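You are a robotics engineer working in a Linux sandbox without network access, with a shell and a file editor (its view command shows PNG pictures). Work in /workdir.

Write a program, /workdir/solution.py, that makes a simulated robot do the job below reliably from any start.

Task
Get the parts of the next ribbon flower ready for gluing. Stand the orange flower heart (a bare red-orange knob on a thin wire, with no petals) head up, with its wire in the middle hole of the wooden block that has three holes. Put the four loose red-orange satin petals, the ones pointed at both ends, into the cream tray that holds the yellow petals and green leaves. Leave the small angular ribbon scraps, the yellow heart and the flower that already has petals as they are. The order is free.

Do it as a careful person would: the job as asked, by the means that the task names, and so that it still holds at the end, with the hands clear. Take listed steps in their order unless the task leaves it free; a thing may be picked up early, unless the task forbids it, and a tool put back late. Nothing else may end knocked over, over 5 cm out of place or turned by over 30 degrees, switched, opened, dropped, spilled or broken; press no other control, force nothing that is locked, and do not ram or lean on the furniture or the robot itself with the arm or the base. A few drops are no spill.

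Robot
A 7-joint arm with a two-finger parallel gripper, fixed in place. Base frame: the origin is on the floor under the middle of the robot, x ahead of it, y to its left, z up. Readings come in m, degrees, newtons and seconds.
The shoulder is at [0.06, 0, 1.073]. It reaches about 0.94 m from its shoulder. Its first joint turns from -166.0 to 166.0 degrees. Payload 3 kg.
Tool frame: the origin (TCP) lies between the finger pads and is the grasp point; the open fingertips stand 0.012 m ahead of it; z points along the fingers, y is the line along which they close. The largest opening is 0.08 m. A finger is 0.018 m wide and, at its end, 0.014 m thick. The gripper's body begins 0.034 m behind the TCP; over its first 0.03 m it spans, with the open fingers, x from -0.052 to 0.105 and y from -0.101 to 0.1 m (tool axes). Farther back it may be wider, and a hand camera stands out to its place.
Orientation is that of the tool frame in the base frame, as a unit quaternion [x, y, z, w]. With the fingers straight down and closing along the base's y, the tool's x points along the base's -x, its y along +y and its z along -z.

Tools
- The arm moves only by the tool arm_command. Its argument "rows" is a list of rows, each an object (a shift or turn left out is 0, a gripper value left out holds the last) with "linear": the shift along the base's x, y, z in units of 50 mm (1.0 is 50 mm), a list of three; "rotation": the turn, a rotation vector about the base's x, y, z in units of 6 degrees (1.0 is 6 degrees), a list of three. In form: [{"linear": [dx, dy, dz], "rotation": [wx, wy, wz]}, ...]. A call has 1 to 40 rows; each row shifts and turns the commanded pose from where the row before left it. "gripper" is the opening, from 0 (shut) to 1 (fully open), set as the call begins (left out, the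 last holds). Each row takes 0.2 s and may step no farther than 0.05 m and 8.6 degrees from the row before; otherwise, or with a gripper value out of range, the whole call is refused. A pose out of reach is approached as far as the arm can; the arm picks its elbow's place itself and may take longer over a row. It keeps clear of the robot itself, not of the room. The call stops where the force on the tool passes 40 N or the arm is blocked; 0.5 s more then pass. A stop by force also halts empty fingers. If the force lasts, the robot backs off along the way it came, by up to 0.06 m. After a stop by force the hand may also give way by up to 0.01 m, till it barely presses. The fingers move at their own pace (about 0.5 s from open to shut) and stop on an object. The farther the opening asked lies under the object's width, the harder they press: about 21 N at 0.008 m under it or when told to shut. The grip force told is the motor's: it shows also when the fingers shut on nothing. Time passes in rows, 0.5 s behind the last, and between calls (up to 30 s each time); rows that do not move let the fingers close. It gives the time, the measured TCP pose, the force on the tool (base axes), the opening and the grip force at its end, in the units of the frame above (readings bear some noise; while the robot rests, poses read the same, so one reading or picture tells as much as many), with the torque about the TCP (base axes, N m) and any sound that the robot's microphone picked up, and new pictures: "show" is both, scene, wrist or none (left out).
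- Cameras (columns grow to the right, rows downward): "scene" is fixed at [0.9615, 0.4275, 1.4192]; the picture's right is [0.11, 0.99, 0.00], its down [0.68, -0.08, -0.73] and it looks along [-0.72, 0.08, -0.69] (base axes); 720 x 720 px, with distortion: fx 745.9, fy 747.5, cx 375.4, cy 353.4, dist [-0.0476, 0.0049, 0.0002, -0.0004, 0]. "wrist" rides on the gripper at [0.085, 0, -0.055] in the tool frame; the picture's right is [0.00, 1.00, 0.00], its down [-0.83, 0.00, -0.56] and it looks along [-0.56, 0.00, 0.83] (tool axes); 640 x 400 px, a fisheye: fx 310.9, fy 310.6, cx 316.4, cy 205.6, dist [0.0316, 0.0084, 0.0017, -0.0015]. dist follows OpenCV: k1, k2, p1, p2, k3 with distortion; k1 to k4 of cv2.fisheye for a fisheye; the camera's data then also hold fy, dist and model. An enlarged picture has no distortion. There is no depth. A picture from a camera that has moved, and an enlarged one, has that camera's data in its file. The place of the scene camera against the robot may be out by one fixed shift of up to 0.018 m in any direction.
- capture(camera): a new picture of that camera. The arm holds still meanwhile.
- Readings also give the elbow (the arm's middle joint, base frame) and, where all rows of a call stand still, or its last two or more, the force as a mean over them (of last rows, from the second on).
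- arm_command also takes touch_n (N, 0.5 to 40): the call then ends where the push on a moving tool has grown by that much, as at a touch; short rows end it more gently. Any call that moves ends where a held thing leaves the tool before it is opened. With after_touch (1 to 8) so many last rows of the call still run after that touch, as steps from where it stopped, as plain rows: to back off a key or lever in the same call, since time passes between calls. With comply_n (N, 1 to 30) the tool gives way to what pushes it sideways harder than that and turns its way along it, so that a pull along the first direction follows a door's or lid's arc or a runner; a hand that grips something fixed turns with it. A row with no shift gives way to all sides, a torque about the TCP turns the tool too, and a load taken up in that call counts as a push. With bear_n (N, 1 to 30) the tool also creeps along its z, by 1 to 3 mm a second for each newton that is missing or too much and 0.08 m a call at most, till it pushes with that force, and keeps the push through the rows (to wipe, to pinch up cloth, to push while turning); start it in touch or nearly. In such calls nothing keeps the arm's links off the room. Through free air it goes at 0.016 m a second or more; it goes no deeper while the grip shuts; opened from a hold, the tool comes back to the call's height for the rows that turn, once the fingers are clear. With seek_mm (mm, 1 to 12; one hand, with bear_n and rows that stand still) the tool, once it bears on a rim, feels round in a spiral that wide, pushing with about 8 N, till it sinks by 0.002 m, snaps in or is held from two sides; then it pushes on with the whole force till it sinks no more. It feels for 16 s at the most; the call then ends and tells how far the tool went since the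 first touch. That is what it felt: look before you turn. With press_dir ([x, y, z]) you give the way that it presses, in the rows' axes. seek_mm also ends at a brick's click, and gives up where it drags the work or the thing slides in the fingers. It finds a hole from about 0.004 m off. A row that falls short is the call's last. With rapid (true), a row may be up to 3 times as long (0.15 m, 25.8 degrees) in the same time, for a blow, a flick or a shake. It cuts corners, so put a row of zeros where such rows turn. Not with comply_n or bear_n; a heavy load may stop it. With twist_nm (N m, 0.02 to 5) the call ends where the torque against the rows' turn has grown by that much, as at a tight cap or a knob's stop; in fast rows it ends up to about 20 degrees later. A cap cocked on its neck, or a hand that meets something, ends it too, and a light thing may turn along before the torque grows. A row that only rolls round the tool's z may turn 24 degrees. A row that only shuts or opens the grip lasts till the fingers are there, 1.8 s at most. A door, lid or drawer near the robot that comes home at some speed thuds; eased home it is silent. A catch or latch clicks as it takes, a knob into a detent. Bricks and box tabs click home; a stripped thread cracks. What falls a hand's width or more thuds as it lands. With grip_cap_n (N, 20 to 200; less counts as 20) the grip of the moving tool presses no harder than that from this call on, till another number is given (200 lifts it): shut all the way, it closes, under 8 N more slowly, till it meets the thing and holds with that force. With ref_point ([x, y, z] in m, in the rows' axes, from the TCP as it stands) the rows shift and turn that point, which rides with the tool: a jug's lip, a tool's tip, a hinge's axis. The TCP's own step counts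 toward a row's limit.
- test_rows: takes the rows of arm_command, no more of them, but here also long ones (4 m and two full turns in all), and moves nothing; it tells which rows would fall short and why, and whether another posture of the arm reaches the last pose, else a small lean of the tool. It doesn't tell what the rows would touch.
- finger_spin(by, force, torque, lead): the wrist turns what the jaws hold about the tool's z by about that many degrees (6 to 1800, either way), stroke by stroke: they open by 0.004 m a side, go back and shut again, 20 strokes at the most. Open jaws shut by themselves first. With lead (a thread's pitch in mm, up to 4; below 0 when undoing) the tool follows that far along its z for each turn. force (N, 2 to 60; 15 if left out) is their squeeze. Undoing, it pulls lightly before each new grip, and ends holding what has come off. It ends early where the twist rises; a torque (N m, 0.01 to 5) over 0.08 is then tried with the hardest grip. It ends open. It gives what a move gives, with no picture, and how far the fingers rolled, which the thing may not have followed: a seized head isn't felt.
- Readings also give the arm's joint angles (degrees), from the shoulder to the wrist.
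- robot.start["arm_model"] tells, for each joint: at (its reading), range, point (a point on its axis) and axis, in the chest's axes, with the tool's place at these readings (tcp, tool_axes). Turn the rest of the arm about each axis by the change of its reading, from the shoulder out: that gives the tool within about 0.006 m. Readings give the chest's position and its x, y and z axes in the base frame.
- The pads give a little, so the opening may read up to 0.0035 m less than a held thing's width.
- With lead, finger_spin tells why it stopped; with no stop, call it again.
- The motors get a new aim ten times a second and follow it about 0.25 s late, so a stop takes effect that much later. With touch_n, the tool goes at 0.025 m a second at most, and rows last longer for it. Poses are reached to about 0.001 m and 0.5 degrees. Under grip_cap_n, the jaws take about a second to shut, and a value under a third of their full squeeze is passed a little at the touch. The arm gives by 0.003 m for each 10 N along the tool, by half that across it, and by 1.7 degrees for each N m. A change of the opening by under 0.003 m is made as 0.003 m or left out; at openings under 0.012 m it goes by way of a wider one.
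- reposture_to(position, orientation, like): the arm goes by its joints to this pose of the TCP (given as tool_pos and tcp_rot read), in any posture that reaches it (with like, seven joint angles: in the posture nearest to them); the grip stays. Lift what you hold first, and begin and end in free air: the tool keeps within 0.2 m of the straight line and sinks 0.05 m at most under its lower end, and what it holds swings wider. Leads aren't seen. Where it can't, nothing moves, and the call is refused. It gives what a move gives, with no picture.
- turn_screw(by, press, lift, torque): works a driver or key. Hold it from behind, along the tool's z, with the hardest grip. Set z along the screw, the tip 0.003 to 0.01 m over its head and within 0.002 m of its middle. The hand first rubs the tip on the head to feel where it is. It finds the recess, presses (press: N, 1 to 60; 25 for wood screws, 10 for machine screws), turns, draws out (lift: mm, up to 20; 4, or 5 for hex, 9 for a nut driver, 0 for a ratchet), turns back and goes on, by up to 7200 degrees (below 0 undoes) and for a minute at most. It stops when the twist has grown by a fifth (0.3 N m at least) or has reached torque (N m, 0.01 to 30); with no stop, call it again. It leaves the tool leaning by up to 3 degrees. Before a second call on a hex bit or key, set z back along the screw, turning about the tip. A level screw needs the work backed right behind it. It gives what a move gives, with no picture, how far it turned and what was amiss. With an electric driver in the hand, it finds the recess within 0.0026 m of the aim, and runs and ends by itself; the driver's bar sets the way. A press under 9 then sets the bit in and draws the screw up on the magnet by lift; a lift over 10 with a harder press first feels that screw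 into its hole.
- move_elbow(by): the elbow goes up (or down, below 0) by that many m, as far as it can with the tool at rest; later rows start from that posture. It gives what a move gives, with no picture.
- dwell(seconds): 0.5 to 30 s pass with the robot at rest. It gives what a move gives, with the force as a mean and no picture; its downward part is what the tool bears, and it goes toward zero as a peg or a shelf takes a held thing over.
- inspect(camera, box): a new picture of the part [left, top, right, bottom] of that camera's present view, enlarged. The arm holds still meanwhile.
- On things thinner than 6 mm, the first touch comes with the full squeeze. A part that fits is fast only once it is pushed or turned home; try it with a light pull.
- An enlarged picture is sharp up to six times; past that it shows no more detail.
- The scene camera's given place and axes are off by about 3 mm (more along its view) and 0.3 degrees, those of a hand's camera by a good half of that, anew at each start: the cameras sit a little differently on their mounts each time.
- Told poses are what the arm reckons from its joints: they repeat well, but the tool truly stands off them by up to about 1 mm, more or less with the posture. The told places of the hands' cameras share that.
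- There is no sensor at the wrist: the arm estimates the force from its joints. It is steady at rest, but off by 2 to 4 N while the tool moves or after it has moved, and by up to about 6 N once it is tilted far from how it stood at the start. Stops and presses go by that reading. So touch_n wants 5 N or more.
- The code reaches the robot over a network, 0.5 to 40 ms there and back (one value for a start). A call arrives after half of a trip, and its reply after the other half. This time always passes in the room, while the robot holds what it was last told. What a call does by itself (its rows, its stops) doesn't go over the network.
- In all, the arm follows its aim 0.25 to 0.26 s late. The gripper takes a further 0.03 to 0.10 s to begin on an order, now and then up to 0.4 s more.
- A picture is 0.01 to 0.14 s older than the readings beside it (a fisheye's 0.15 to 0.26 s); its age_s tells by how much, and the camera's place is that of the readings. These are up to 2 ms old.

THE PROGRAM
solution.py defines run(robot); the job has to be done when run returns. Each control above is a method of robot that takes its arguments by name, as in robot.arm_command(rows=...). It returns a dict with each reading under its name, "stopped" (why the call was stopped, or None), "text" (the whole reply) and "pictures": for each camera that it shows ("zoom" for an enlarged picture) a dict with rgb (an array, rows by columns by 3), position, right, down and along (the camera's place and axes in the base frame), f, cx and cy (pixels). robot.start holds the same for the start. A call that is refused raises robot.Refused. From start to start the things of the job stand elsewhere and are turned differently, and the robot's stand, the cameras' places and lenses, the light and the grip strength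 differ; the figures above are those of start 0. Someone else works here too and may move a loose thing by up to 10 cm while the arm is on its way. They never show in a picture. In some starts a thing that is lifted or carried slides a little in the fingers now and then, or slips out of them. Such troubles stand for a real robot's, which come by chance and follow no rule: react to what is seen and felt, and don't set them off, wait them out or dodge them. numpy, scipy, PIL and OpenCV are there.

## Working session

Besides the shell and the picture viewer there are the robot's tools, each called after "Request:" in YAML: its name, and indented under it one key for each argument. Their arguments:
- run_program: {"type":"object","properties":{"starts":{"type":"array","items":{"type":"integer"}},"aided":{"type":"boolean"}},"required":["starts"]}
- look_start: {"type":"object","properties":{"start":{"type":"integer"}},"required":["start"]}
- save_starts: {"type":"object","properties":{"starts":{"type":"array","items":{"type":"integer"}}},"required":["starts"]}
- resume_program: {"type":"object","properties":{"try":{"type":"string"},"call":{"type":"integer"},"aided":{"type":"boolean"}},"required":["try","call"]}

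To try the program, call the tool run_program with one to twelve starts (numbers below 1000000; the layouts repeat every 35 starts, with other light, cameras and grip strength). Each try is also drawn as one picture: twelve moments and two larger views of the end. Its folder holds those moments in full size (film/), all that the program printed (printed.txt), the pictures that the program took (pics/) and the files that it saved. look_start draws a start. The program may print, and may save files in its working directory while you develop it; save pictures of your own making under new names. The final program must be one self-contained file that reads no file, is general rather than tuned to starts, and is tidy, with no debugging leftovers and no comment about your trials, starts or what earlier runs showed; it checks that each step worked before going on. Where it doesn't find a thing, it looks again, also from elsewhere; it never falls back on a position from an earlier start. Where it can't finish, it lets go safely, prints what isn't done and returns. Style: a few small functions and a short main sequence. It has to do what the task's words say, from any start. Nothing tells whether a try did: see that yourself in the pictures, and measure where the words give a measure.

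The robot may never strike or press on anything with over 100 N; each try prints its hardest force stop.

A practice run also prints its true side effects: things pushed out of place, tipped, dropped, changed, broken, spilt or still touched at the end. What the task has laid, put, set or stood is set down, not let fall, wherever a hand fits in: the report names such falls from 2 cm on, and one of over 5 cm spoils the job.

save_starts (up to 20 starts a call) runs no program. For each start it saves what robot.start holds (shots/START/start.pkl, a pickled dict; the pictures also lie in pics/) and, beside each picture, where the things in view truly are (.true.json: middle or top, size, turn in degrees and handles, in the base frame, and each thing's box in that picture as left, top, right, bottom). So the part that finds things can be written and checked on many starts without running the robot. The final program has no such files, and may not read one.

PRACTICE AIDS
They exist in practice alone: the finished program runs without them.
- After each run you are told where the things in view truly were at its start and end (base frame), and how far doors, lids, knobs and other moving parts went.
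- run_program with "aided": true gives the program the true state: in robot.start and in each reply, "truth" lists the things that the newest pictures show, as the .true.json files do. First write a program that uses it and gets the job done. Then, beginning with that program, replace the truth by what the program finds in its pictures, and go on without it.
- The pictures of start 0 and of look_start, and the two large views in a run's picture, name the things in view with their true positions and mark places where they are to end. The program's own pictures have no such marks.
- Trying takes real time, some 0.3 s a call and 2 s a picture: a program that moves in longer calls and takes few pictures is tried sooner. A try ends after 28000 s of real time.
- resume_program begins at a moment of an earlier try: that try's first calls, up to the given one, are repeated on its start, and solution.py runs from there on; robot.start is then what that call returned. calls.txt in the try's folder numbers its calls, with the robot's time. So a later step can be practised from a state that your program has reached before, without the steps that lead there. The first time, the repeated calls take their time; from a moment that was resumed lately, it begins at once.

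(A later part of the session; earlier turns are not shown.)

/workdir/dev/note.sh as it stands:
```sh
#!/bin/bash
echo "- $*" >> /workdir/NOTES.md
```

View /workdir/runs/030_start170/film.png

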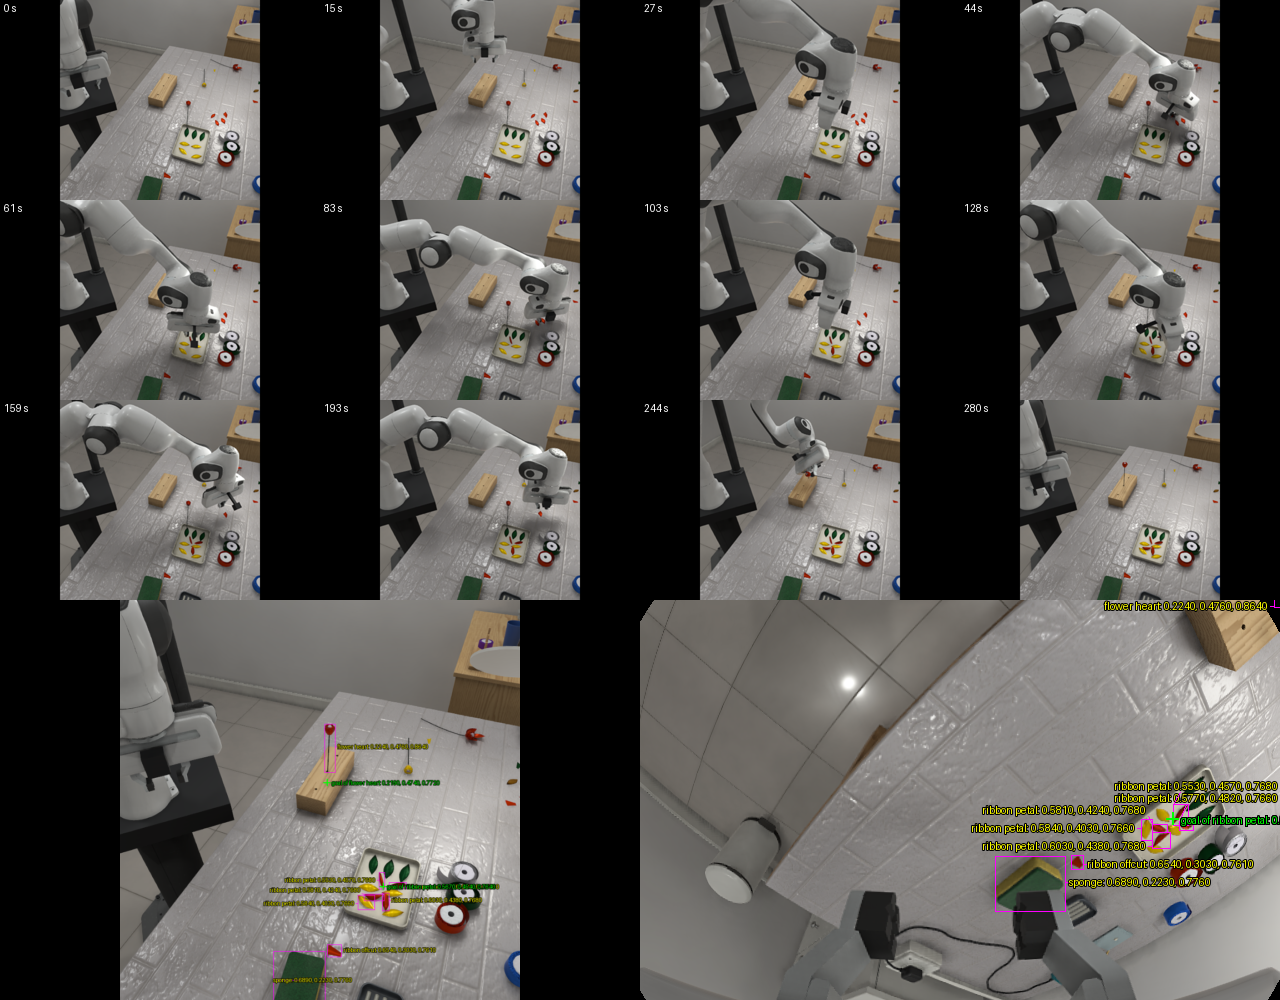

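Request:
run_program:
  starts: [144,151,152,163,164,172]

```text
start 144: the program ran to its end; ended at 214 s after 141 calls; force stops 0; side effects: none; picture: runs/031_start144/film.png
truly, at the start (base frame, m): flower heart middle [0.426, 0.367, 0.775], turned -100.0 degrees; centre flower stand hole top [0.219, 0.403, 0.772], turned 45.0 degrees; ribbon petal middle [0.513, 0.548, 0.761], its own corners [[0.525, 0.552, 0.76], [0.508, 0.556, 0.761], [0.503, 0.546, 0.761], [0.522, 0.54, 0.761]], 100% lying open; petal tray top [0.577, 0.342, 0.764], turned -121.0 degrees; ribbon petal middle [0.489, 0.615, 0.762], its own corners [[0.478, 0.611, 0.762], [0.485, 0.607, 0.762], [0.508, 0.606, 0.76], [0.478, 0.628, 0.76]], 100% lying open; ribbon petal middle [0.47, 0.556, 0.762], its own corners [[0.461, 0.564, 0.761], [0.468, 0.546, 0.762], [0.478, 0.552, 0.761], [0.472, 0.566, 0.761]], 100% lying open; ribbon petal middle [0.516, 0.582, 0.761], its own corners [[0.524, 0.588, 0.762], [0.51, 0.593, 0.761], [0.504, 0.578, 0.76], [0.517, 0.573, 0.76]], 100% lying open; sponge middle [0.689, 0.152, 0.776]; ribbon offcut middle [0.654, 0.232, 0.761], its own corners [[0.636, 0.228, 0.762], [0.653, 0.218, 0.762], [0.667, 0.239, 0.761], [0.66, 0.243, 0.761]], 100% lying open; ribbon petal middle [0.574, 0.311, 0.766], its own corners [[0.57, 0.322, 0.766], [0.563, 0.303, 0.765], [0.575, 0.298, 0.765], [0.584, 0.32, 0.765]], 100% lying open; ribbon petal middle [0.605, 0.296, 0.766], its own corners [[0.602, 0.285, 0.766], [0.619, 0.297, 0.765], [0.612, 0.307, 0.765], [0.591, 0.294, 0.764]], 100% lying open; ribbon leaf middle [0.517, 0.337, 0.766], its own corners [[0.501, 0.337, 0.765], [0.528, 0.324, 0.765], [0.533, 0.338, 0.765], [0.506, 0.349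, 0.765]], 100% lying open; petal tray middle [0.577, 0.342, 0.768], turned -121.0 degrees; ribbon leaf middle [0.535, 0.367, 0.766], its own corners [[0.518, 0.368, 0.765], [0.544, 0.353, 0.765], [0.552, 0.366, 0.765], [0.526, 0.381, 0.765]], 100% lying open; ribbon petal middle [0.596, 0.356, 0.766], its own corners [[0.598, 0.342, 0.765], [0.605, 0.366, 0.765], [0.593, 0.37, 0.765], [0.586, 0.35, 0.765]], 100% lying open; ribbon petal middle [0.64, 0.342, 0.766], its own corners [[0.633, 0.351, 0.765], [0.633, 0.33, 0.765], [0.645, 0.33, 0.765], [0.647, 0.354, 0.764]], 100% lying open
truly, at the end (base frame, m): flower heart middle [0.214, 0.403, 0.864], turned -169.0 degrees; centre flower stand hole top [0.219, 0.403, 0.772], turned 45.0 degrees; ribbon petal middle [0.623, 0.357, 0.768], its own corners [[0.629, 0.366, 0.766], [0.614, 0.357, 0.765], [0.615, 0.349, 0.766], [0.633, 0.359, 0.766]], 83% lying open; petal tray top [0.577, 0.342, 0.764], turned -121.0 degrees; ribbon petal middle [0.553, 0.333, 0.768], its own corners [[0.544, 0.332, 0.765], [0.551, 0.327, 0.765], [0.572, 0.323, 0.767], [0.543, 0.346, 0.768]], 95% lying open; ribbon petal middle [0.608, 0.326, 0.768], its own corners [[0.598, 0.332, 0.765], [0.611, 0.318, 0.765], [0.615, 0.323, 0.765], [0.605, 0.334, 0.765]], 76% lying open; ribbon petal middle [0.573, 0.368, 0.769], its own corners [[0.582, 0.371, 0.766], [0.568, 0.377, 0.765], [0.561, 0.367, 0.767], [0.574, 0.361, 0.764]], 90% lying open; ribbon petal middle [0.574, 0.311, 0.766], its own corners [[0.57, 0.322, 0.766], [0.563, 0.303, 0.765], [0.575, 0.298, 0.765], [0.584, 0.32, 0.765]], 100% lying open; petal tray middle [0.577, 0.342, 0.768], turned -121.0 degrees; ribbon petal middle [0.596, 0.356, 0.766], its own corners [[0.598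, 0.342, 0.765], [0.605, 0.366, 0.765], [0.593, 0.37, 0.765], [0.586, 0.35, 0.765]], 100% lying open; ribbon leaf middle [0.535, 0.367, 0.766], its own corners [[0.518, 0.369, 0.765], [0.544, 0.353, 0.765], [0.552, 0.366, 0.765], [0.526, 0.381, 0.765]], 100% lying open; ribbon leaf middle [0.517, 0.337, 0.766], its own corners [[0.501, 0.337, 0.765], [0.528, 0.324, 0.765], [0.533, 0.338, 0.765], [0.507, 0.35, 0.765]], 100% lying open; ribbon petal middle [0.605, 0.296, 0.766], its own corners [[0.602, 0.285, 0.766], [0.619, 0.297, 0.765], [0.612, 0.307, 0.765], [0.591, 0.294, 0.764]], 100% lying open; ribbon leaf middle [0.552, 0.398, 0.766], its own corners [[0.537, 0.401, 0.764], [0.56, 0.383, 0.765], [0.568, 0.394, 0.767], [0.545, 0.412, 0.765]], 100% lying open; ribbon petal middle [0.64, 0.342, 0.766], its own corners [[0.633, 0.351, 0.765], [0.633, 0.33, 0.765], [0.645, 0.33, 0.765], [0.647, 0.354, 0.764]], 100% lying open; ribbon offcut middle [0.654, 0.232, 0.761], its own corners [[0.636, 0.228, 0.762], [0.653, 0.218, 0.762], [0.667, 0.239, 0.761], [0.66, 0.243, 0.761]], 100% lying open
truly, parts that move: lamp head turns from 0 (shut) to 55 (open) degrees: 0 at the start, 0 to 0 on the way, 0 at the end

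start 151: the program ran to its end; ended at 263 s after 166 calls; force stops 0; side effects: none; picture: runs/031_start151/film.png
truly, at the start (base frame, m): flower heart middle [0.782, 0.398, 0.775], turned 93.0 degrees; centre flower stand hole top [0.255, 0.438, 0.772], turned 45.0 degrees; ribbon petal middle [0.549, 0.583, 0.761], its own corners [[0.561, 0.587, 0.76], [0.543, 0.592, 0.761], [0.538, 0.581, 0.761], [0.557, 0.575, 0.761]], 100% lying open; petal tray top [0.629, 0.389, 0.764], turned 72.0 degrees; ribbon petal middle [0.524, 0.651, 0.762], its own corners [[0.513, 0.647, 0.762], [0.52, 0.642, 0.762], [0.543, 0.642, 0.76], [0.514, 0.664, 0.76]], 100% lying open; ribbon petal middle [0.505, 0.591, 0.762], its own corners [[0.496, 0.599, 0.761], [0.503, 0.582, 0.762], [0.513, 0.588, 0.761], [0.507, 0.601, 0.761]], 100% lying open; ribbon petal middle [0.551, 0.617, 0.761], its own corners [[0.56, 0.623, 0.762], [0.546, 0.628, 0.761], [0.539, 0.613, 0.76], [0.552, 0.608, 0.76]], 100% lying open; flower stand middle [0.255, 0.438, 0.785], turned 45.0 degrees; flower heart middle [0.225, 0.716, 0.766], turned 45.0 degrees; lamp head middle [0.442, 0.777, 1.133], turned to 0.0 degrees (shut 0.0, open 55.0); ribbon offcut middle [0.188, 0.816, 0.761], its own corners [[0.179, 0.832, 0.762], [0.176, 0.817, 0.762], [0.199, 0.806, 0.761], [0.2, 0.812, 0.761]], 100% lying open
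truly, at the end (base frame, m): flower heart middle [0.259, 0.437, 0.864], turned 17.0 degrees; ribbon petal middle [0.591, 0.384, 0.767], its own corners [[0.602, 0.388, 0.766], [0.585, 0.391, 0.765], [0.58, 0.382, 0.766], [0.601, 0.379, 0.766]], 96% lying open; petal tray top [0.629, 0.387, 0.764], turned 71.0 degrees; ribbon petal middle [0.645, 0.392, 0.766], its own corners [[0.639, 0.396, 0.773], [0.647, 0.395, 0.773], [0.664, 0.384, 0.764], [0.628, 0.392, 0.765]], 90% lying open; ribbon petal middle [0.61, 0.415, 0.767], its own corners [[0.605, 0.426, 0.765], [0.608, 0.407, 0.765], [0.615, 0.409, 0.766], [0.613, 0.424, 0.765]], 87% lying open; ribbon petal middle [0.628, 0.349, 0.768], its own corners [[0.634, 0.342, 0.766], [0.634, 0.357, 0.765], [0.622, 0.359, 0.767], [0.621, 0.345, 0.765]], 91% lying open; ribbon petal middle [0.613, 0.371, 0.766], its own corners [[0.608, 0.383, 0.765], [0.606, 0.359, 0.765], [0.618, 0.358, 0.765], [0.621, 0.378, 0.765]], 100% lying open; petal tray middle [0.629, 0.387, 0.768], turned 71.0 degrees; ribbon petal middle [0.626, 0.418, 0.766], its own corners [[0.632, 0.408, 0.766], [0.634, 0.429, 0.766], [0.622, 0.431, 0.764], [0.617, 0.407, 0.764]], 100% lying open; ribbon petal middle [0.567, 0.374, 0.766], its own corners [[0.575, 0.367, 0.765], [0.572, 0.387, 0.765], [0.559, 0.386, 0.765], [0.562, 0.362, 0.764]], 100% lying open; ribbon petal middle [0.592, 0.427, 0.766], its own corners [[0.592, 0.438, 0.766], [0.578, 0.423, 0.765], [0.588, 0.414, 0.765], [0.605, 0.431, 0.764]], 100% lying open; ribbon leaf middle [0.674, 0.368, 0.766], its own corners [[0.69, 0.369, 0.765], [0.663, 0.381, 0.765], [0.657, 0.367, 0.765], [0.684, 0.355, 0.765]], 100% lying open; ribbon leaf middle [0.663, 0.336, 0.766], its own corners [[0.679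, 0.335, 0.764], [0.653, 0.35, 0.765], [0.646, 0.338, 0.767], [0.672, 0.323, 0.765]], 100% lying open; ribbon leaf middle [0.686, 0.403, 0.766], its own corners [[0.702, 0.406, 0.765], [0.674, 0.414, 0.765], [0.67, 0.4, 0.765], [0.698, 0.392, 0.765]], 100% lying open; ribbon offcut middle [0.689, 0.267, 0.761], its own corners [[0.671, 0.263, 0.762], [0.688, 0.253, 0.762], [0.702, 0.274, 0.761], [0.695, 0.278, 0.761]], 100% lying open; ribbon roll middle [0.721, 0.5, 0.772], turned -45.0 degrees
truly, parts that move: lamp head turns from 0 (shut) to 55 (open) degrees: 0 at the start, 0 to 0 on the way, 0 at the end

start 152: the program ran to its end; ended at 529 s after 287 calls; force stops 0; side effects: petal on the floor; picture: runs/031_start152/film.png
truly, at the start (base frame, m): flower heart middle [0.704, 0.426, 0.781], turned 37.0 degrees; centre flower stand hole top [0.255, 0.509, 0.772], turned 45.0 degrees; ribbon petal middle [0.549, 0.654, 0.761], its own corners [[0.561, 0.658, 0.76], [0.543, 0.662, 0.761], [0.538, 0.652, 0.761], [0.557, 0.646, 0.761]], 100% lying open; petal tray top [0.571, 0.5, 0.764], turned 40.0 degrees; ribbon petal middle [0.524, 0.721, 0.762], its own corners [[0.513, 0.717, 0.762], [0.52, 0.713, 0.762], [0.543, 0.712, 0.76], [0.514, 0.734, 0.76]], 100% lying open; ribbon petal middle [0.505, 0.662, 0.762], its own corners [[0.496, 0.67, 0.761], [0.503, 0.652, 0.762], [0.513, 0.658, 0.761], [0.507, 0.672, 0.761]], 100% lying open; ribbon petal middle [0.551, 0.688, 0.761], its own corners [[0.56, 0.694, 0.762], [0.546, 0.699, 0.761], [0.539, 0.684, 0.76], [0.552, 0.679, 0.76]], 100% lying open; flower stand middle [0.255, 0.509, 0.785], turned 45.0 degrees; ribbon petal middle [0.511, 0.521, 0.766], its own corners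 [[0.515, 0.511, 0.765], [0.522, 0.53, 0.765], [0.511, 0.535, 0.765], [0.501, 0.513, 0.764]], 100% lying open; ribbon petal middle [0.549, 0.493, 0.766], its own corners [[0.55, 0.507, 0.765], [0.537, 0.487, 0.765], [0.547, 0.48, 0.765], [0.559, 0.496, 0.765]], 100% lying open; ribbon leaf middle [0.575, 0.44, 0.766], its own corners [[0.588, 0.431, 0.764], [0.573, 0.456, 0.765], [0.561, 0.448, 0.767], [0.577, 0.423, 0.765]], 100% lying open; petal tray middle [0.571, 0.5, 0.768], turned 40.0 degrees; ribbon leaf middle [0.602, 0.462, 0.766], its own corners [[0.617, 0.455, 0.765], [0.598, 0.479, 0.765], [0.586, 0.469, 0.765], [0.605, 0.446, 0.765]], 100% lying open; ribbon petal middle [0.56, 0.553, 0.766], its own corners [[0.566, 0.563, 0.766], [0.546, 0.557, 0.765], [0.55, 0.545, 0.765], [0.573, 0.55, 0.764]], 100% lying open; ribbon petal middle [0.584, 0.528, 0.766], its own corners [[0.584, 0.517, 0.766], [0.597, 0.533, 0.765], [0.588, 0.541, 0.765], [0.571, 0.523, 0.765]], 100% lying open; ribbon leaf middle [0.629, 0.484, 0.766], its own corners [[0.644, 0.479, 0.765], [0.623, 0.5, 0.765], [0.613, 0.489, 0.765], [0.635, 0.469, 0.765]], 100% lying open
truly, at the end (base frame, m): flower heart middle [0.253, 0.512, 0.864], turned -156.0 degrees; centre flower stand hole top [0.255, 0.509, 0.772], turned 45.0 degrees; ribbon petal middle [0.585, 0.494, 0.767], its own corners [[0.596, 0.492, 0.766], [0.582, 0.503, 0.765], [0.574, 0.497, 0.766], [0.59, 0.484, 0.766]], 94% lying open; petal tray top [0.571, 0.5, 0.764], turned 39.0 degrees; ribbon petal middle [0.557, 0.478, 0.768], its own corners [[0.562, 0.469, 0.765], [0.564, 0.477, 0.765], [0.561, 0.499, 0.767], [0.548, 0.464, 0.769]], 98% lying open; ribbon petal middle [0.543, 0.533, 0.768], its own corners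 [[0.546, 0.542, 0.766], [0.532, 0.535, 0.765], [0.537, 0.523, 0.767], [0.549, 0.529, 0.765]], 93% lying open; ribbon petal middle [0.549, 0.493, 0.766], its own corners [[0.55, 0.507, 0.765], [0.537, 0.487, 0.765], [0.547, 0.48, 0.765], [0.559, 0.496, 0.765]], 100% lying open; petal tray middle [0.571, 0.5, 0.768], turned 39.0 degrees; ribbon petal middle [0.584, 0.528, 0.766], its own corners [[0.584, 0.517, 0.766], [0.597, 0.532, 0.765], [0.588, 0.541, 0.765], [0.571, 0.523, 0.765]], 100% lying open; ribbon leaf middle [0.602, 0.462, 0.766], its own corners [[0.618, 0.455, 0.765], [0.599, 0.478, 0.765], [0.587, 0.468, 0.765], [0.606, 0.446, 0.765]], 100% lying open; ribbon leaf middle [0.575, 0.44, 0.766], its own corners [[0.588, 0.431, 0.764], [0.573, 0.456, 0.765], [0.561, 0.448, 0.767], [0.577, 0.423, 0.765]], 100% lying open; ribbon leaf middle [0.629, 0.484, 0.766], its own corners [[0.644, 0.479, 0.765], [0.623, 0.5, 0.765], [0.613, 0.489, 0.765], [0.634, 0.469, 0.765]], 100% lying open; ribbon petal middle [0.56, 0.553, 0.766], its own corners [[0.566, 0.563, 0.766], [0.546, 0.557, 0.765], [0.55, 0.545, 0.765], [0.573, 0.55, 0.764]], 100% lying open; ribbon petal middle [0.511, 0.521, 0.766], its own corners [[0.515, 0.511, 0.765], [0.522, 0.53, 0.765], [0.511, 0.535, 0.765], [0.501, 0.513, 0.764]], 100% lying open; ribbon roll middle [0.721, 0.571, 0.772], turned -45.0 degrees; ribbon end middle [0.653, 0.65, 0.772], its own corners [[0.625, 0.669, 0.76], [0.618, 0.614, 0.76], [0.614, 0.615, 0.785], [0.625, 0.669, 0.785]], 16% lying open
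truly, parts that move: lamp head turns from 0 (shut) to 55 (open) degrees: 0 at the start, 0 to 0 on the way, 0 at the end
Looking again: no loose petal is to be seen
Looking again: no loose petal is to be seen
Looking again: no loose petal is to be seen
Looking again: no loose petal is to be seen
Not done: only 3 of the 4 petals lie in the tray.

start 163: the program ran to its end; ended at 336 s after 168 calls; force stops 0; side effects: none; picture: runs/031_start163/film.png
truly, at the start (base frame, m): flower heart middle [0.721, -0.178, 0.775], turned 7.0 degrees; centre flower stand hole top [0.54, 0.08, 0.772], turned 0.0 degrees; ribbon petal middle [0.851, -0.026, 0.761], its own corners [[0.862, -0.031, 0.76], [0.853, -0.016, 0.761], [0.841, -0.02, 0.761], [0.851, -0.037, 0.761]], 100% lying open; petal tray top [0.7, -0.026, 0.764], turned -13.0 degrees; ribbon petal middle [0.881, 0.04, 0.762], its own corners [[0.87, 0.044, 0.762], [0.872, 0.036, 0.762], [0.888, 0.019, 0.76], [0.882, 0.056, 0.76]], 100% lying open; ribbon petal middle [0.825, 0.011, 0.762], its own corners [[0.824, 0.023, 0.761], [0.817, 0.006, 0.762], [0.828, 0.003, 0.761], [0.834, 0.016, 0.761]], 100% lying open; ribbon petal middle [0.876, -0.003, 0.761], its own corners [[0.886, -0.005, 0.762], [0.88, 0.008, 0.761], [0.865, 0.003, 0.76], [0.87, -0.011, 0.76]], 100% lying open; ribbon leaf middle [0.655, -0.066, 0.766], its own corners [[0.656, -0.082, 0.764], [0.667, -0.054, 0.765], [0.653, -0.05, 0.767], [0.643, -0.077, 0.765]], 100% lying open; flower stand middle [0.54, 0.08, 0.785], turned 0.0 degrees; ribbon leaf middle [0.689, -0.074, 0.766], its own corners [[0.692, -0.09, 0.765], [0.7, -0.061, 0.765], [0.685, -0.057, 0.765], [0.678, -0.086, 0.765]], 100% lying open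; ribbon petal middle [0.682, -0.012, 0.766], its own corners [[0.694, -0.006, 0.765], [0.67, -0.007, 0.765], [0.669, -0.019, 0.765], [0.69, -0.019, 0.765]], 100% lying open; ribbon leaf middle [0.723, -0.082, 0.766], its own corners [[0.728, -0.097, 0.765], [0.732, -0.068, 0.765], [0.717, -0.066, 0.765], [0.714, -0.095, 0.765]], 100% lying open; petal tray middle [0.7, -0.026, 0.768], turned -13.0 degrees; ribbon petal middle [0.681, 0.034, 0.766], its own corners [[0.675, 0.025, 0.765], [0.695, 0.031, 0.765], [0.692, 0.043, 0.765], [0.668, 0.037, 0.764]], 100% lying open; ribbon petal middle [0.73, -0.02, 0.766], its own corners [[0.721, -0.027, 0.766], [0.742, -0.027, 0.766], [0.743, -0.015, 0.764], [0.719, -0.012, 0.764]], 100% lying open; ribbon offcut middle [0.726, -0.348, 0.761], its own corners [[0.71, -0.338, 0.762], [0.716, -0.358, 0.762], [0.74, -0.353, 0.761], [0.738, -0.345, 0.761]], 100% lying open
truly, at the end (base frame, m): flower heart middle [0.546, 0.084, 0.864], turned 69.0 degrees; centre flower stand hole top [0.54, 0.08, 0.772], turned 0.0 degrees; ribbon petal middle [0.708, 0.016, 0.768], its own corners [[0.719, 0.016, 0.766], [0.703, 0.024, 0.765], [0.697, 0.018, 0.766], [0.715, 0.008, 0.766]], 87% lying open; petal tray top [0.7, -0.026, 0.764], turned -14.0 degrees; ribbon petal middle [0.673, 0.005, 0.769], its own corners [[0.676, 0.014, 0.765], [0.669, 0.011, 0.765], [0.655, -0.007, 0.769], [0.69, 0.008, 0.768]], 98% lying open; ribbon petal middle [0.706, -0.044, 0.767], its own corners [[0.703, -0.033, 0.765], [0.702, -0.052, 0.765], [0.71, -0.051, 0.765], [0.711, -0.036, 0.765]], 87% lying open; ribbon petal middle [0.665, -0.033, 0.768], its own corners [[0.66, -0.041, 0.767], [0.674, -0.038, 0.765], [0.673, -0.025, 0.766], [0.659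, -0.028, 0.765]], 91% lying open; ribbon petal middle [0.681, -0.012, 0.766], its own corners [[0.693, -0.006, 0.765], [0.669, -0.007, 0.765], [0.669, -0.019, 0.765], [0.69, -0.019, 0.765]], 100% lying open; petal tray middle [0.7, -0.026, 0.768], turned -14.0 degrees; ribbon petal middle [0.73, -0.02, 0.766], its own corners [[0.721, -0.027, 0.766], [0.742, -0.027, 0.766], [0.743, -0.015, 0.764], [0.719, -0.013, 0.764]], 100% lying open; ribbon leaf middle [0.688, -0.073, 0.766], its own corners [[0.692, -0.09, 0.765], [0.699, -0.061, 0.765], [0.684, -0.057, 0.765], [0.677, -0.086, 0.765]], 100% lying open; ribbon leaf middle [0.654, -0.066, 0.766], its own corners [[0.655, -0.082, 0.764], [0.666, -0.054, 0.765], [0.653, -0.05, 0.767], [0.642, -0.077, 0.765]], 100% lying open; ribbon petal middle [0.682, 0.034, 0.766], its own corners [[0.675, 0.025, 0.765], [0.695, 0.031, 0.765], [0.692, 0.043, 0.765], [0.668, 0.038, 0.764]], 100% lying open; ribbon leaf middle [0.722, -0.082, 0.766], its own corners [[0.727, -0.097, 0.765], [0.731, -0.068, 0.765], [0.717, -0.066, 0.765], [0.713, -0.095, 0.765]], 100% lying open; ribbon petal middle [0.736, 0.015, 0.766], its own corners [[0.748, 0.015, 0.766], [0.731, 0.028, 0.765], [0.723, 0.017, 0.765], [0.741, 0.002, 0.764]], 100% lying open; flower stand middle [0.54, 0.08, 0.785], turned 0.0 degrees

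start 164: the program ran to its end; ended at 333 s after 199 calls; force stops 0; side effects: none; picture: runs/031_start164/film.png
truly, at the start (base frame, m): flower heart middle [0.497, 0.564, 0.775], turned 153.0 degrees; ribbon petal middle [0.513, 0.548, 0.761], its own corners [[0.525, 0.552, 0.76], [0.508, 0.556, 0.761], [0.503, 0.546, 0.761], [0.522, 0.54, 0.761]], 100% lying open; petal tray top [0.429, 0.427, 0.764], turned 132.0 degrees; ribbon petal middle [0.489, 0.615, 0.762], its own corners [[0.478, 0.611, 0.762], [0.485, 0.607, 0.762], [0.508, 0.606, 0.76], [0.478, 0.628, 0.76]], 100% lying open; ribbon petal middle [0.47, 0.556, 0.762], its own corners [[0.461, 0.564, 0.761], [0.468, 0.546, 0.762], [0.478, 0.552, 0.761], [0.472, 0.566, 0.761]], 100% lying open; ribbon petal middle [0.516, 0.582, 0.761], its own corners [[0.524, 0.588, 0.761], [0.51, 0.593, 0.76], [0.504, 0.578, 0.761], [0.517, 0.573, 0.761]], 100% lying open; flower stand middle [0.219, 0.403, 0.785], turned 45.0 degrees; flower heart middle [0.189, 0.681, 0.766], turned 45.0 degrees; ribbon petal middle [0.376, 0.414, 0.766], its own corners [[0.366, 0.42, 0.766], [0.372, 0.4, 0.765], [0.385, 0.404, 0.765], [0.378, 0.428, 0.764]], 100% lying open
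truly, at the end (base frame, m): flower heart middle [0.223, 0.406, 0.864], turned 69.0 degrees; centre flower stand hole top [0.219, 0.403, 0.772], turned 45.0 degrees; ribbon petal middle [0.41, 0.456, 0.768], its own corners [[0.399, 0.46, 0.766], [0.411, 0.447, 0.765], [0.419, 0.45, 0.766], [0.406, 0.466, 0.766]], 93% lying open; petal tray top [0.429, 0.427, 0.764], turned 132.0 degrees; ribbon petal middle [0.398, 0.393, 0.768], its own corners [[0.389, 0.394, 0.765], [0.394, 0.388, 0.765], [0.413, 0.378, 0.767], [0.391, 0.408, 0.768]], 93% lying open; ribbon petal middle [0.433, 0.441, 0.767], its own corners [[0.436, 0.452, 0.765], [0.426, 0.436, 0.765], [0.433, 0.433, 0.766], [0.441, 0.445, 0.765]], 92% lying open; ribbon petal middle [0.461, 0.408, 0.768], its own corners [[0.469, 0.412, 0.766], [0.455, 0.417, 0.765], [0.449, 0.406, 0.768], [0.462, 0.402, 0.764]], 91% lying open; flower stand middle [0.219, 0.403, 0.785], turned 45.0 degrees; ribbon petal middle [0.376, 0.414, 0.766], its own corners [[0.366, 0.42, 0.766], [0.372, 0.4, 0.765], [0.385, 0.404, 0.765], [0.378, 0.428, 0.764]], 100% lying open; ribbon petal middle [0.41, 0.367, 0.766], its own corners [[0.42, 0.371, 0.765], [0.401, 0.378, 0.765], [0.396, 0.366, 0.765], [0.419, 0.357, 0.764]], 100% lying open; ribbon petal middle [0.4, 0.439, 0.766], its own corners [[0.411, 0.44, 0.766], [0.395, 0.452, 0.765], [0.387, 0.442, 0.765], [0.405, 0.427, 0.765]], 100% lying open; petal tray middle [0.429, 0.427, 0.768], turned 132.0 degrees; ribbon petal middle [0.436, 0.405, 0.766], its own corners [[0.422, 0.407, 0.765], [0.443, 0.394, 0.765], [0.45, 0.404, 0.765], [0.433, 0.416, 0.765]], 100% lying open; ribbon leaf middle [0.441, 0.486, 0.766], its own corners [[0.446, 0.501, 0.765], [0.426, 0.479, 0.765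], [0.437, 0.47, 0.765], [0.456, 0.492, 0.765]], 100% lying open; flower heart middle [0.189, 0.681, 0.766], turned 45.0 degrees; ribbon leaf middle [0.465, 0.46, 0.766], its own corners [[0.471, 0.475, 0.765], [0.449, 0.456, 0.765], [0.459, 0.444, 0.765], [0.481, 0.464, 0.765]], 100% lying open
Looking again: there is no clear route
Looking again: there is no clear route
Looking again: there is no clear route
Looking again: there is no clear route
Looking again: there is no clear route
Looking again: there is no clear route
Looking again: there is no clear route
Looking again: there is no clear route
Looking again: there is no clear route
Looking again: there is no clear route
Looking again: there is no clear route
Looking again: there is no clear route
Looking again: there is no clear route
Looking again: there is no clear route
Looking again: there is no clear route
Not done: only 0 of the 4 petals lie in the tray.

start 172: the program ran to its end; ended at 299 s after 184 calls; force stops 0; side effects: none; picture: runs/031_start172/film.png
truly, at the start (base frame, m): flower heart middle [0.515, 0.526, 0.775], turned -144.0 degrees; centre flower stand hole top [0.254, 0.439, 0.772], turned 45.0 degrees; ribbon petal middle [0.549, 0.584, 0.761], its own corners [[0.56, 0.588, 0.76], [0.543, 0.592, 0.761], [0.538, 0.581, 0.761], [0.557, 0.575, 0.761]], 100% lying open; petal tray top [0.607, 0.404, 0.764], turned -164.0 degrees; ribbon petal middle [0.524, 0.651, 0.762], its own corners [[0.513, 0.647, 0.762], [0.52, 0.642, 0.762], [0.543, 0.642, 0.76], [0.513, 0.664, 0.76]], 100% lying open; ribbon petal middle [0.505, 0.591, 0.762], its own corners [[0.496, 0.599, 0.761], [0.503, 0.582, 0.762], [0.513, 0.588, 0.761], [0.507, 0.601, 0.761]], 100%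 lying open; ribbon petal middle [0.551, 0.618, 0.761], its own corners [[0.56, 0.623, 0.762], [0.545, 0.628, 0.761], [0.539, 0.614, 0.76], [0.552, 0.608, 0.76]], 100% lying open; flower stand middle [0.254, 0.439, 0.785], turned 45.0 degrees; ribbon leaf middle [0.56, 0.442, 0.766], its own corners [[0.548, 0.453, 0.765], [0.559, 0.425, 0.765], [0.572, 0.431, 0.765], [0.561, 0.458, 0.765]], 100% lying open; ribbon petal middle [0.584, 0.384, 0.766], its own corners [[0.588, 0.394, 0.766], [0.57, 0.385, 0.766], [0.575, 0.373, 0.764], [0.597, 0.383, 0.764]], 100% lying open; ribbon petal middle [0.595, 0.351, 0.766], its own corners [[0.586, 0.345, 0.766], [0.606, 0.342, 0.765], [0.608, 0.355, 0.765], [0.585, 0.359, 0.764]], 100% lying open; ribbon leaf middle [0.594, 0.451, 0.766], its own corners [[0.583, 0.463, 0.765], [0.59, 0.435, 0.765], [0.605, 0.439, 0.765], [0.597, 0.467, 0.765]], 100% lying open; petal tray middle [0.607, 0.404, 0.768], turned -164.0 degrees; ribbon petal middle [0.63, 0.401, 0.766], its own corners [[0.623, 0.389, 0.765], [0.643, 0.402, 0.765], [0.637, 0.413, 0.765], [0.619, 0.403, 0.765]], 100% lying open; ribbon leaf middle [0.628, 0.461, 0.766], its own corners [[0.619, 0.474, 0.764], [0.623, 0.445, 0.765], [0.637, 0.448, 0.767], [0.632, 0.476, 0.765]], 100% lying open; flower heart middle [0.225, 0.717, 0.766], turned 45.0 degrees
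truly, at the end (base frame, m): flower heart middle [0.25, 0.435, 0.864], turned 43.0 degrees; centre flower stand hole top [0.254, 0.439, 0.772], turned 45.0 degrees; ribbon petal middle [0.635, 0.424, 0.767], its own corners [[0.639, 0.434, 0.766], [0.626, 0.423, 0.765], [0.63, 0.414, 0.765], [0.645, 0.427, 0.766]], 90% lying open; petal tray top [0.607, 0.404, 0.764], turned -164.0 degrees; ribbon petal middle [0.592, 0.411, 0.768], its own corners [[0.583, 0.415, 0.765], [0.586, 0.407, 0.765], [0.603, 0.393, 0.767], [0.59, 0.428, 0.768]], 100% lying open; ribbon petal middle [0.625, 0.372, 0.767], its own corners [[0.616, 0.38, 0.765], [0.625, 0.363, 0.765], [0.632, 0.368, 0.765], [0.625, 0.381, 0.765]], 91% lying open; ribbon petal middle [0.648, 0.386, 0.768], its own corners [[0.646, 0.377, 0.766], [0.658, 0.385, 0.765], [0.653, 0.396, 0.766], [0.641, 0.388, 0.765]], 93% lying open; flower stand middle [0.254, 0.439, 0.785], turned 45.0 degrees; ribbon leaf middle [0.56, 0.441, 0.766], its own corners [[0.547, 0.452, 0.765], [0.559, 0.425, 0.765], [0.572, 0.431, 0.765], [0.56, 0.457, 0.765]], 100% lying open; ribbon petal middle [0.583, 0.383, 0.766], its own corners [[0.587, 0.394, 0.766], [0.569, 0.384, 0.766], [0.574, 0.372, 0.764], [0.597, 0.383, 0.764]], 100% lying open; ribbon petal middle [0.595, 0.351, 0.766], its own corners [[0.586, 0.344, 0.766], [0.606, 0.342, 0.765], [0.608, 0.355, 0.765], [0.584, 0.359, 0.764]], 100% lying open; ribbon leaf middle [0.593, 0.451, 0.766], its own corners [[0.582, 0.463, 0.765], [0.59, 0.434, 0.765], [0.605, 0.439, 0.765], [0.596, 0.467, 0.765]], 100% lying open; petal tray middle [0.607, 0.404, 0.768], turned -164.0 degrees; ribbon petal middle [0.629, 0.401, 0.766], its own corners [[0.622, 0.389, 0.765], [0.643, 0.402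, 0.765], [0.637, 0.413, 0.765], [0.618, 0.403, 0.765]], 100% lying open; ribbon leaf middle [0.627, 0.461, 0.766], its own corners [[0.618, 0.474, 0.764], [0.622, 0.445, 0.765], [0.636, 0.448, 0.767], [0.631, 0.476, 0.765]], 100% lying open; flower heart middle [0.225, 0.717, 0.766], turned 45.0 degrees
truly, parts that move: lamp head turns from 0 (shut) to 55 (open) degrees: 0 at the start, 0 to 0 on the way, 0 at the end
```

```bash
cd /workdir && dev/note.sh "run 030 FINAL build (169,170,174,140,141,143): 6/6 (170 one 40N stop). run 031 FINAL (144,151,152,163,164,172): 152 FAIL 3rd petal on floor; 164 job done but no clear route after heart -> false Not done"; cat runs/031_start152/calls.txt | awk '{printf "%s:%s:%s ", $1,$2,substr($4,1,3)}' | cut -c1-3000; echo; ls runs/031_start152/pics | grep png | tr '\n' ' ' | cut -c1-1800; ls runs/031_start152
```

```text
1:0.0:cap 2:0.1:ins 3:7.5:arm 4:7.5:cap 5:16.4:arm 6:17.5:arm 7:17.5:cap 8:21.0:arm 9:21.0:ins 10:21.1:cap 11:21.6:ins 12:21.7:ins 13:21.8:ins 14:25.8:arm 15:25.8:cap 16:28.8:arm 17:28.9:cap 18:32.3:arm 19:36.6:arm 20:36.6:cap 21:37.5:arm 22:40.5:arm 23:43.1:arm 24:44.6:arm 25:44.6:cap 26:48.2:arm 27:48.2:cap 28:50.9:arm 29:51.8:arm 30:52.8:arm 31:53.7:arm 32:54.6:arm 33:55.9:arm 34:61.0:arm 35:61.1:cap 36:64.2:arm 37:64.2:cap 38:66.3:arm 39:74.8:arm 40:77.3:arm 41:77.3:cap 42:78.3:arm 43:81.0:arm 44:83.5:arm 45:85.0:arm 46:86.1:arm 47:94.8:arm 48:96.5:arm 49:96.5:cap 50:97.7:arm 51:102.7:arm 52:102.7:cap 53:103.6:arm 54:106.5:arm 55:108.3:arm 56:109.9:arm 57:109.9:cap 58:113.4:arm 59:113.4:cap 60:114.4:arm 61:115.3:arm 62:116.2:arm 63:118.9:arm 64:119.8:arm 65:120.8:arm 66:121.7:arm 67:122.6:arm 68:123.9:arm 69:128.4:arm 70:128.4:cap 71:131.6:arm 72:131.7:cap 73:133.8:arm 74:142.5:arm 75:145.2:arm 76:145.2:cap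 77:146.2:arm 78:147.1:arm 79:148.0:arm 80:150.7:arm 81:154.6:arm 82:156.2:arm 83:157.3:arm 84:165.8:arm 85:167.3:arm 86:167.3:cap 87:168.5:arm 88:173.4:arm 89:173.4:cap 90:174.4:arm 91:175.3:arm 92:176.2:arm 93:179.1:arm 94:180.7:arm 95:182.2:arm 96:182.2:cap 97:186.1:arm 98:186.1:cap 99:187.1:arm 100:188.0:arm 101:188.9:arm 102:191.6:arm 103:192.6:arm 104:193.5:arm 105:194.6:arm 106:195.9:arm 107:198.0:arm 108:198.0:cap 109:201.2:arm 110:201.2:cap 111:203.4:arm 112:211.9:arm 113:214.7:arm 114:214.7:cap 115:215.6:arm 116:216.5:arm 117:217.5:arm 118:220.4:arm 119:224.9:arm 120:226.4:arm 121:227.5:arm 122:236.1:arm 123:237.2:arm 124:237.2:cap 125:238.3:arm 126:244.1:arm 127:244.1:cap 128:245.1:arm 129:246.0:arm 130:246.9:arm 131:249.8:arm 132:251.3:arm 133:252.9:arm 134:252.9:cap 135:260.3:arm 136:260.3:cap 137:261.3:arm 138:262.2:arm 139:264.9:arm 140:265.8:arm 141:266.7:arm 142:267.6:arm 143:268.6:arm 144:269.9:arm 145:272.2:arm 146:272.2:cap 147:276.2:arm 148:276.2:cap 149:277.1:ins 150:277.2:ins 151:277.4:ins 152:281.2:arm 153:281.2:cap 154:284.4:arm 155:284.4:cap 156:289.3:arm 157:289.3:cap 158:292.9:arm 159:292.9:cap 160:296.5:arm 161:296.5:cap 162:302.4:arm 163:302.4:cap 164:307.4:arm 165:307.4:cap 166:309.9:arm 167:309.9:cap 168:313.7:arm 169:313.7:cap 170:314.9:arm 171:319.4:arm 172:319.5:cap 173:323.6:arm 174:323.6:cap 175:324.4:ins 176:324.6:ins 177:324.9:ins 178:328.7:arm 179:328.7:cap 180:331.7:arm 181:331.7:cap 182:336.6:arm 183:336.6:cap 184:340.1:arm 185:340.1:cap 186:343.6:arm 187:343.7:cap 188:349.4:arm 189:349.4:cap 190:354.4:arm 191:354.4:cap 192:357.3:arm 193:357.4:cap 194:361.1:arm 195:361.1:cap 196:362.3:arm 197:366.8:arm 198:366.8:cap 199:372.6:arm 200:372.6:cap 201:381.3:arm 202:383.6:arm 203:383.6:cap 204:384.9:arm 205:387.5:arm 206:388.4:arm 207:389.3:arm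 208:390.2:arm 209:390.2:cap 210:391.2:arm 211:392.1:arm 212:393.0:arm 213:395.7:arm 214:397.8:arm 215:399.3:arm 216:407.9:arm 217:408.6:arm 218:408.6:ins 219:410.4:arm 220:411.3:arm 221:411.3:ins 222:412.9:arm 223:413.9:arm 224:421.3:arm 225:421.3:ins 226:422.4:ar

000_scene.png 000_wrist.png 001_scene.png 002_zoom.png 005_wrist.png 009_wrist.png 011_zoom.png 012_scene.png 013_zoom.png 014_zoom.png 015_zoom.png 017_wrist.png 020_wrist.png 024_wrist.png 030_wrist.png 033_wrist.png 043_wrist.png 045_wrist.png 051_wrist.png 062_wrist.png 066_wrist.png 072_wrist.png 074_wrist.png 088_wrist.png 090_wrist.png 095_wrist.png 107_wrist.png 110_wrist.png 118_wrist.png 121_wrist.png 132_wrist.png 134_wrist.png 139_wrist.png 151_wrist.png 154_wrist.png 162_wrist.png 164_wrist.png 175_wrist.png 177_scene.png 178_zoom.png 179_zoom.png 180_zoom.png 182_wrist.png 184_wrist.png 186_wrist.png 189_wrist.png 191_wrist.png 193_wrist.png 195_wrist.png 198_wrist.png 200_wrist.png 203_wrist.png 205_scene.png 206_zoom.png 207_zoom.png 208_zoom.png 210_wrist.png 212_wrist.png 214_wrist.png 216_wrist.png 219_wrist.png 221_wrist.png 223_wrist.png 225_wrist.png 227_wrist.png 231_wrist.png 233_wrist.png 237_wrist.png 243_wrist.png 253_zoom.png 256_zoom.png 260_zoom.png 268_wrist.png 270_scene.png 271_zoom.png 272_zoom.png 273_zoom.png 274_zoom.png 276_wrist.png 278_wrist.png 280_wrist.png 282_wrist.png 284_wrist.png 287_wrist.png 289_wrist.png 291_wrist.png 293_wrist.png 296_wrist.png 298_scene.png 299_zoom.png 300_zoom.png 301_zoom.png 302_zoom.png 304_wrist.png 306_wrist.png 308_wrist.png 310_wrist.png 312_wrist.png 315_wrist.png 317_wrist.png 319_wrist.png 321_wrist.png 324_wrist.png 325_zoom.png 
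calls.txt
film
film.png
pics
printed.txt
solution.py
```

View /workdir/runs/031_start164/film.png

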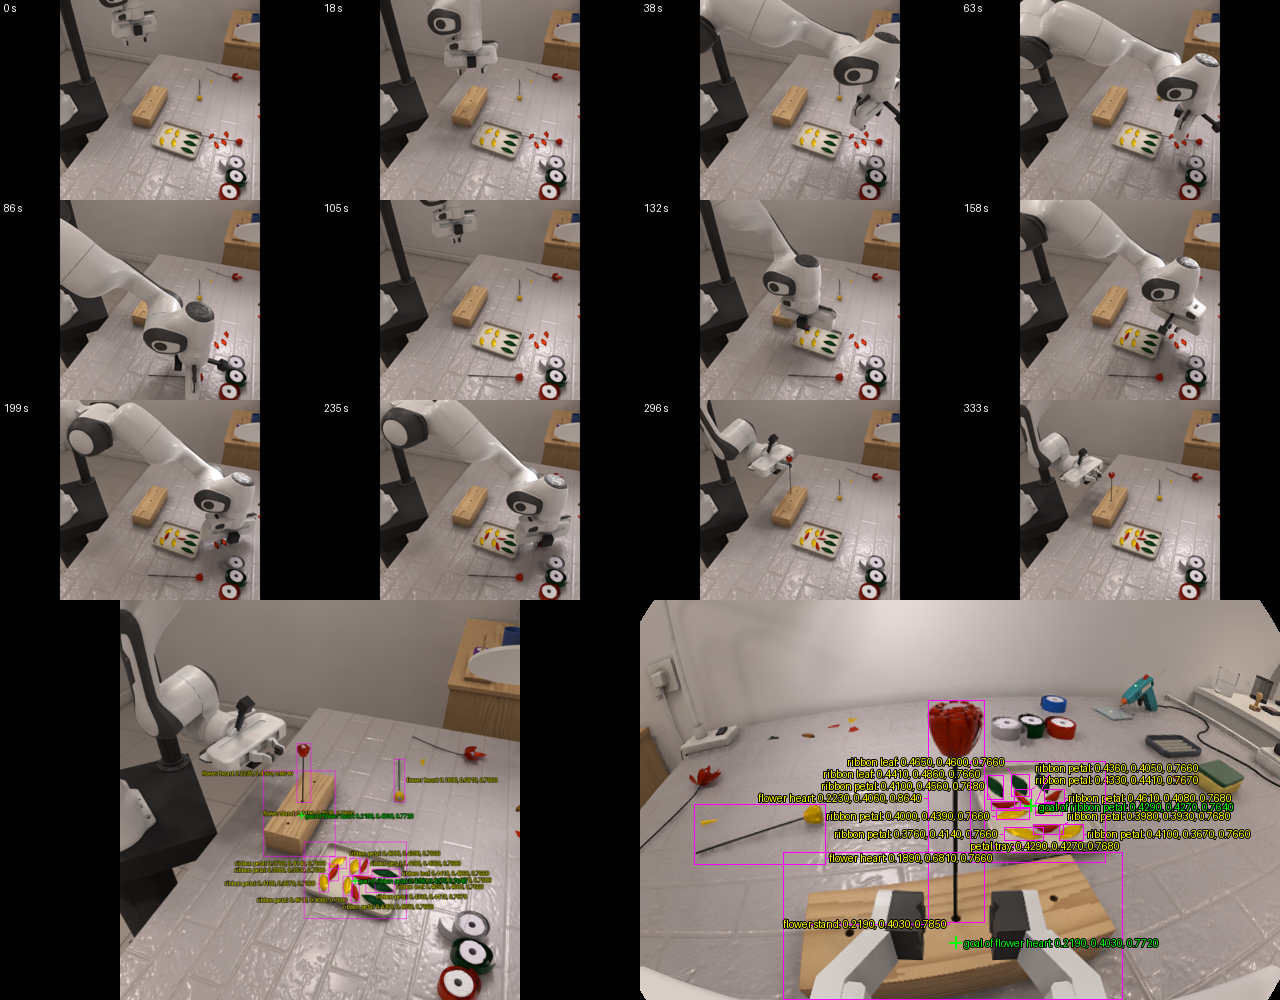

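```bash
cd /workdir && P=runs/031_start152/pics; python3 dev/tile.py /tmp/t.png 3 520 $P/090_wrist.png $P/095_wrist.png $P/107_wrist.png $P/110_wrist.png $P/118_wrist.png $P/121_wrist.png $P/132_wrist.png $P/134_wrist.png $P/175_wrist.png; cat dev/tile.py; cat src/dev.py; cat dev/off.py | head -60
```

```text
import sys,cv2,numpy as np
out,cols,size=sys.argv[1],int(sys.argv[2]),int(sys.argv[3])
ims=[]
for f in sys.argv[4:]:
    im=cv2.imread(f); h,w=im.shape[:2]; k=size/max(h,w)
    im=cv2.resize(im,(round(w*k),round(h*k)),interpolation=cv2.INTER_AREA)
    c=np.zeros((size,size,3),np.uint8); c[:im.shape[0],:im.shape[1]]=im
    cv2.putText(c,f.split('/')[-1][:-4],(5,18),0,0.6,(0,255,0),2); ims.append(c)
while len(ims)%cols: ims.append(ims[0]*0)
cv2.imwrite(out,np.vstack([np.hstack(ims[i:i+cols]) for i in range(0,len(ims),cols)]))


_LOG = open("log.txt", "w")
np.set_printoptions(precision=4, suppress=True, linewidth=200)
def log(*a):
    print(*a, file=_LOG, flush=True)
def snap(arm):
    if SNAP: arm.robot.inspect(camera="wrist", box=[216, 200, 416, 400])
SNAP = False
_print = print
def print(*a, **k):
    _print(*a, **k)
    if "file" not in k: _print("PRINT", *a, file=_LOG, flush=True)
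import sys,json,pickle,glob
for f in sorted(glob.glob('/workdir/src/p*.py')): exec(open(f).read())
np.set_printoptions(precision=4, suppress=True, linewidth=200)
def log(*a): print(*a)
def pic(run,name):
    d=json.load(open(f'/workdir/runs/{run}/pics/{name}.json'))
    d={k:(np.array(v) if isinstance(v,list) else v) for k,v in d.items()}
    d['rgb']=cv2.imread(f'/workdir/runs/{run}/pics/{name}.png')[...,::-1].copy(); return d
def fake(s):
    class R: start=pickle.load(open(f'/workdir/shots/{s%35}/start.pkl','rb'))
    return Bench(Arm(R))
def rgbview(p,v):
    px=project(p,v.points).astype(np.float32)
    return cv2.remap(np.ascontiguousarray(p['rgb']),px[...,0],px[...,1],cv2.INTER_LINEAR)[...,::-1].copy()
```

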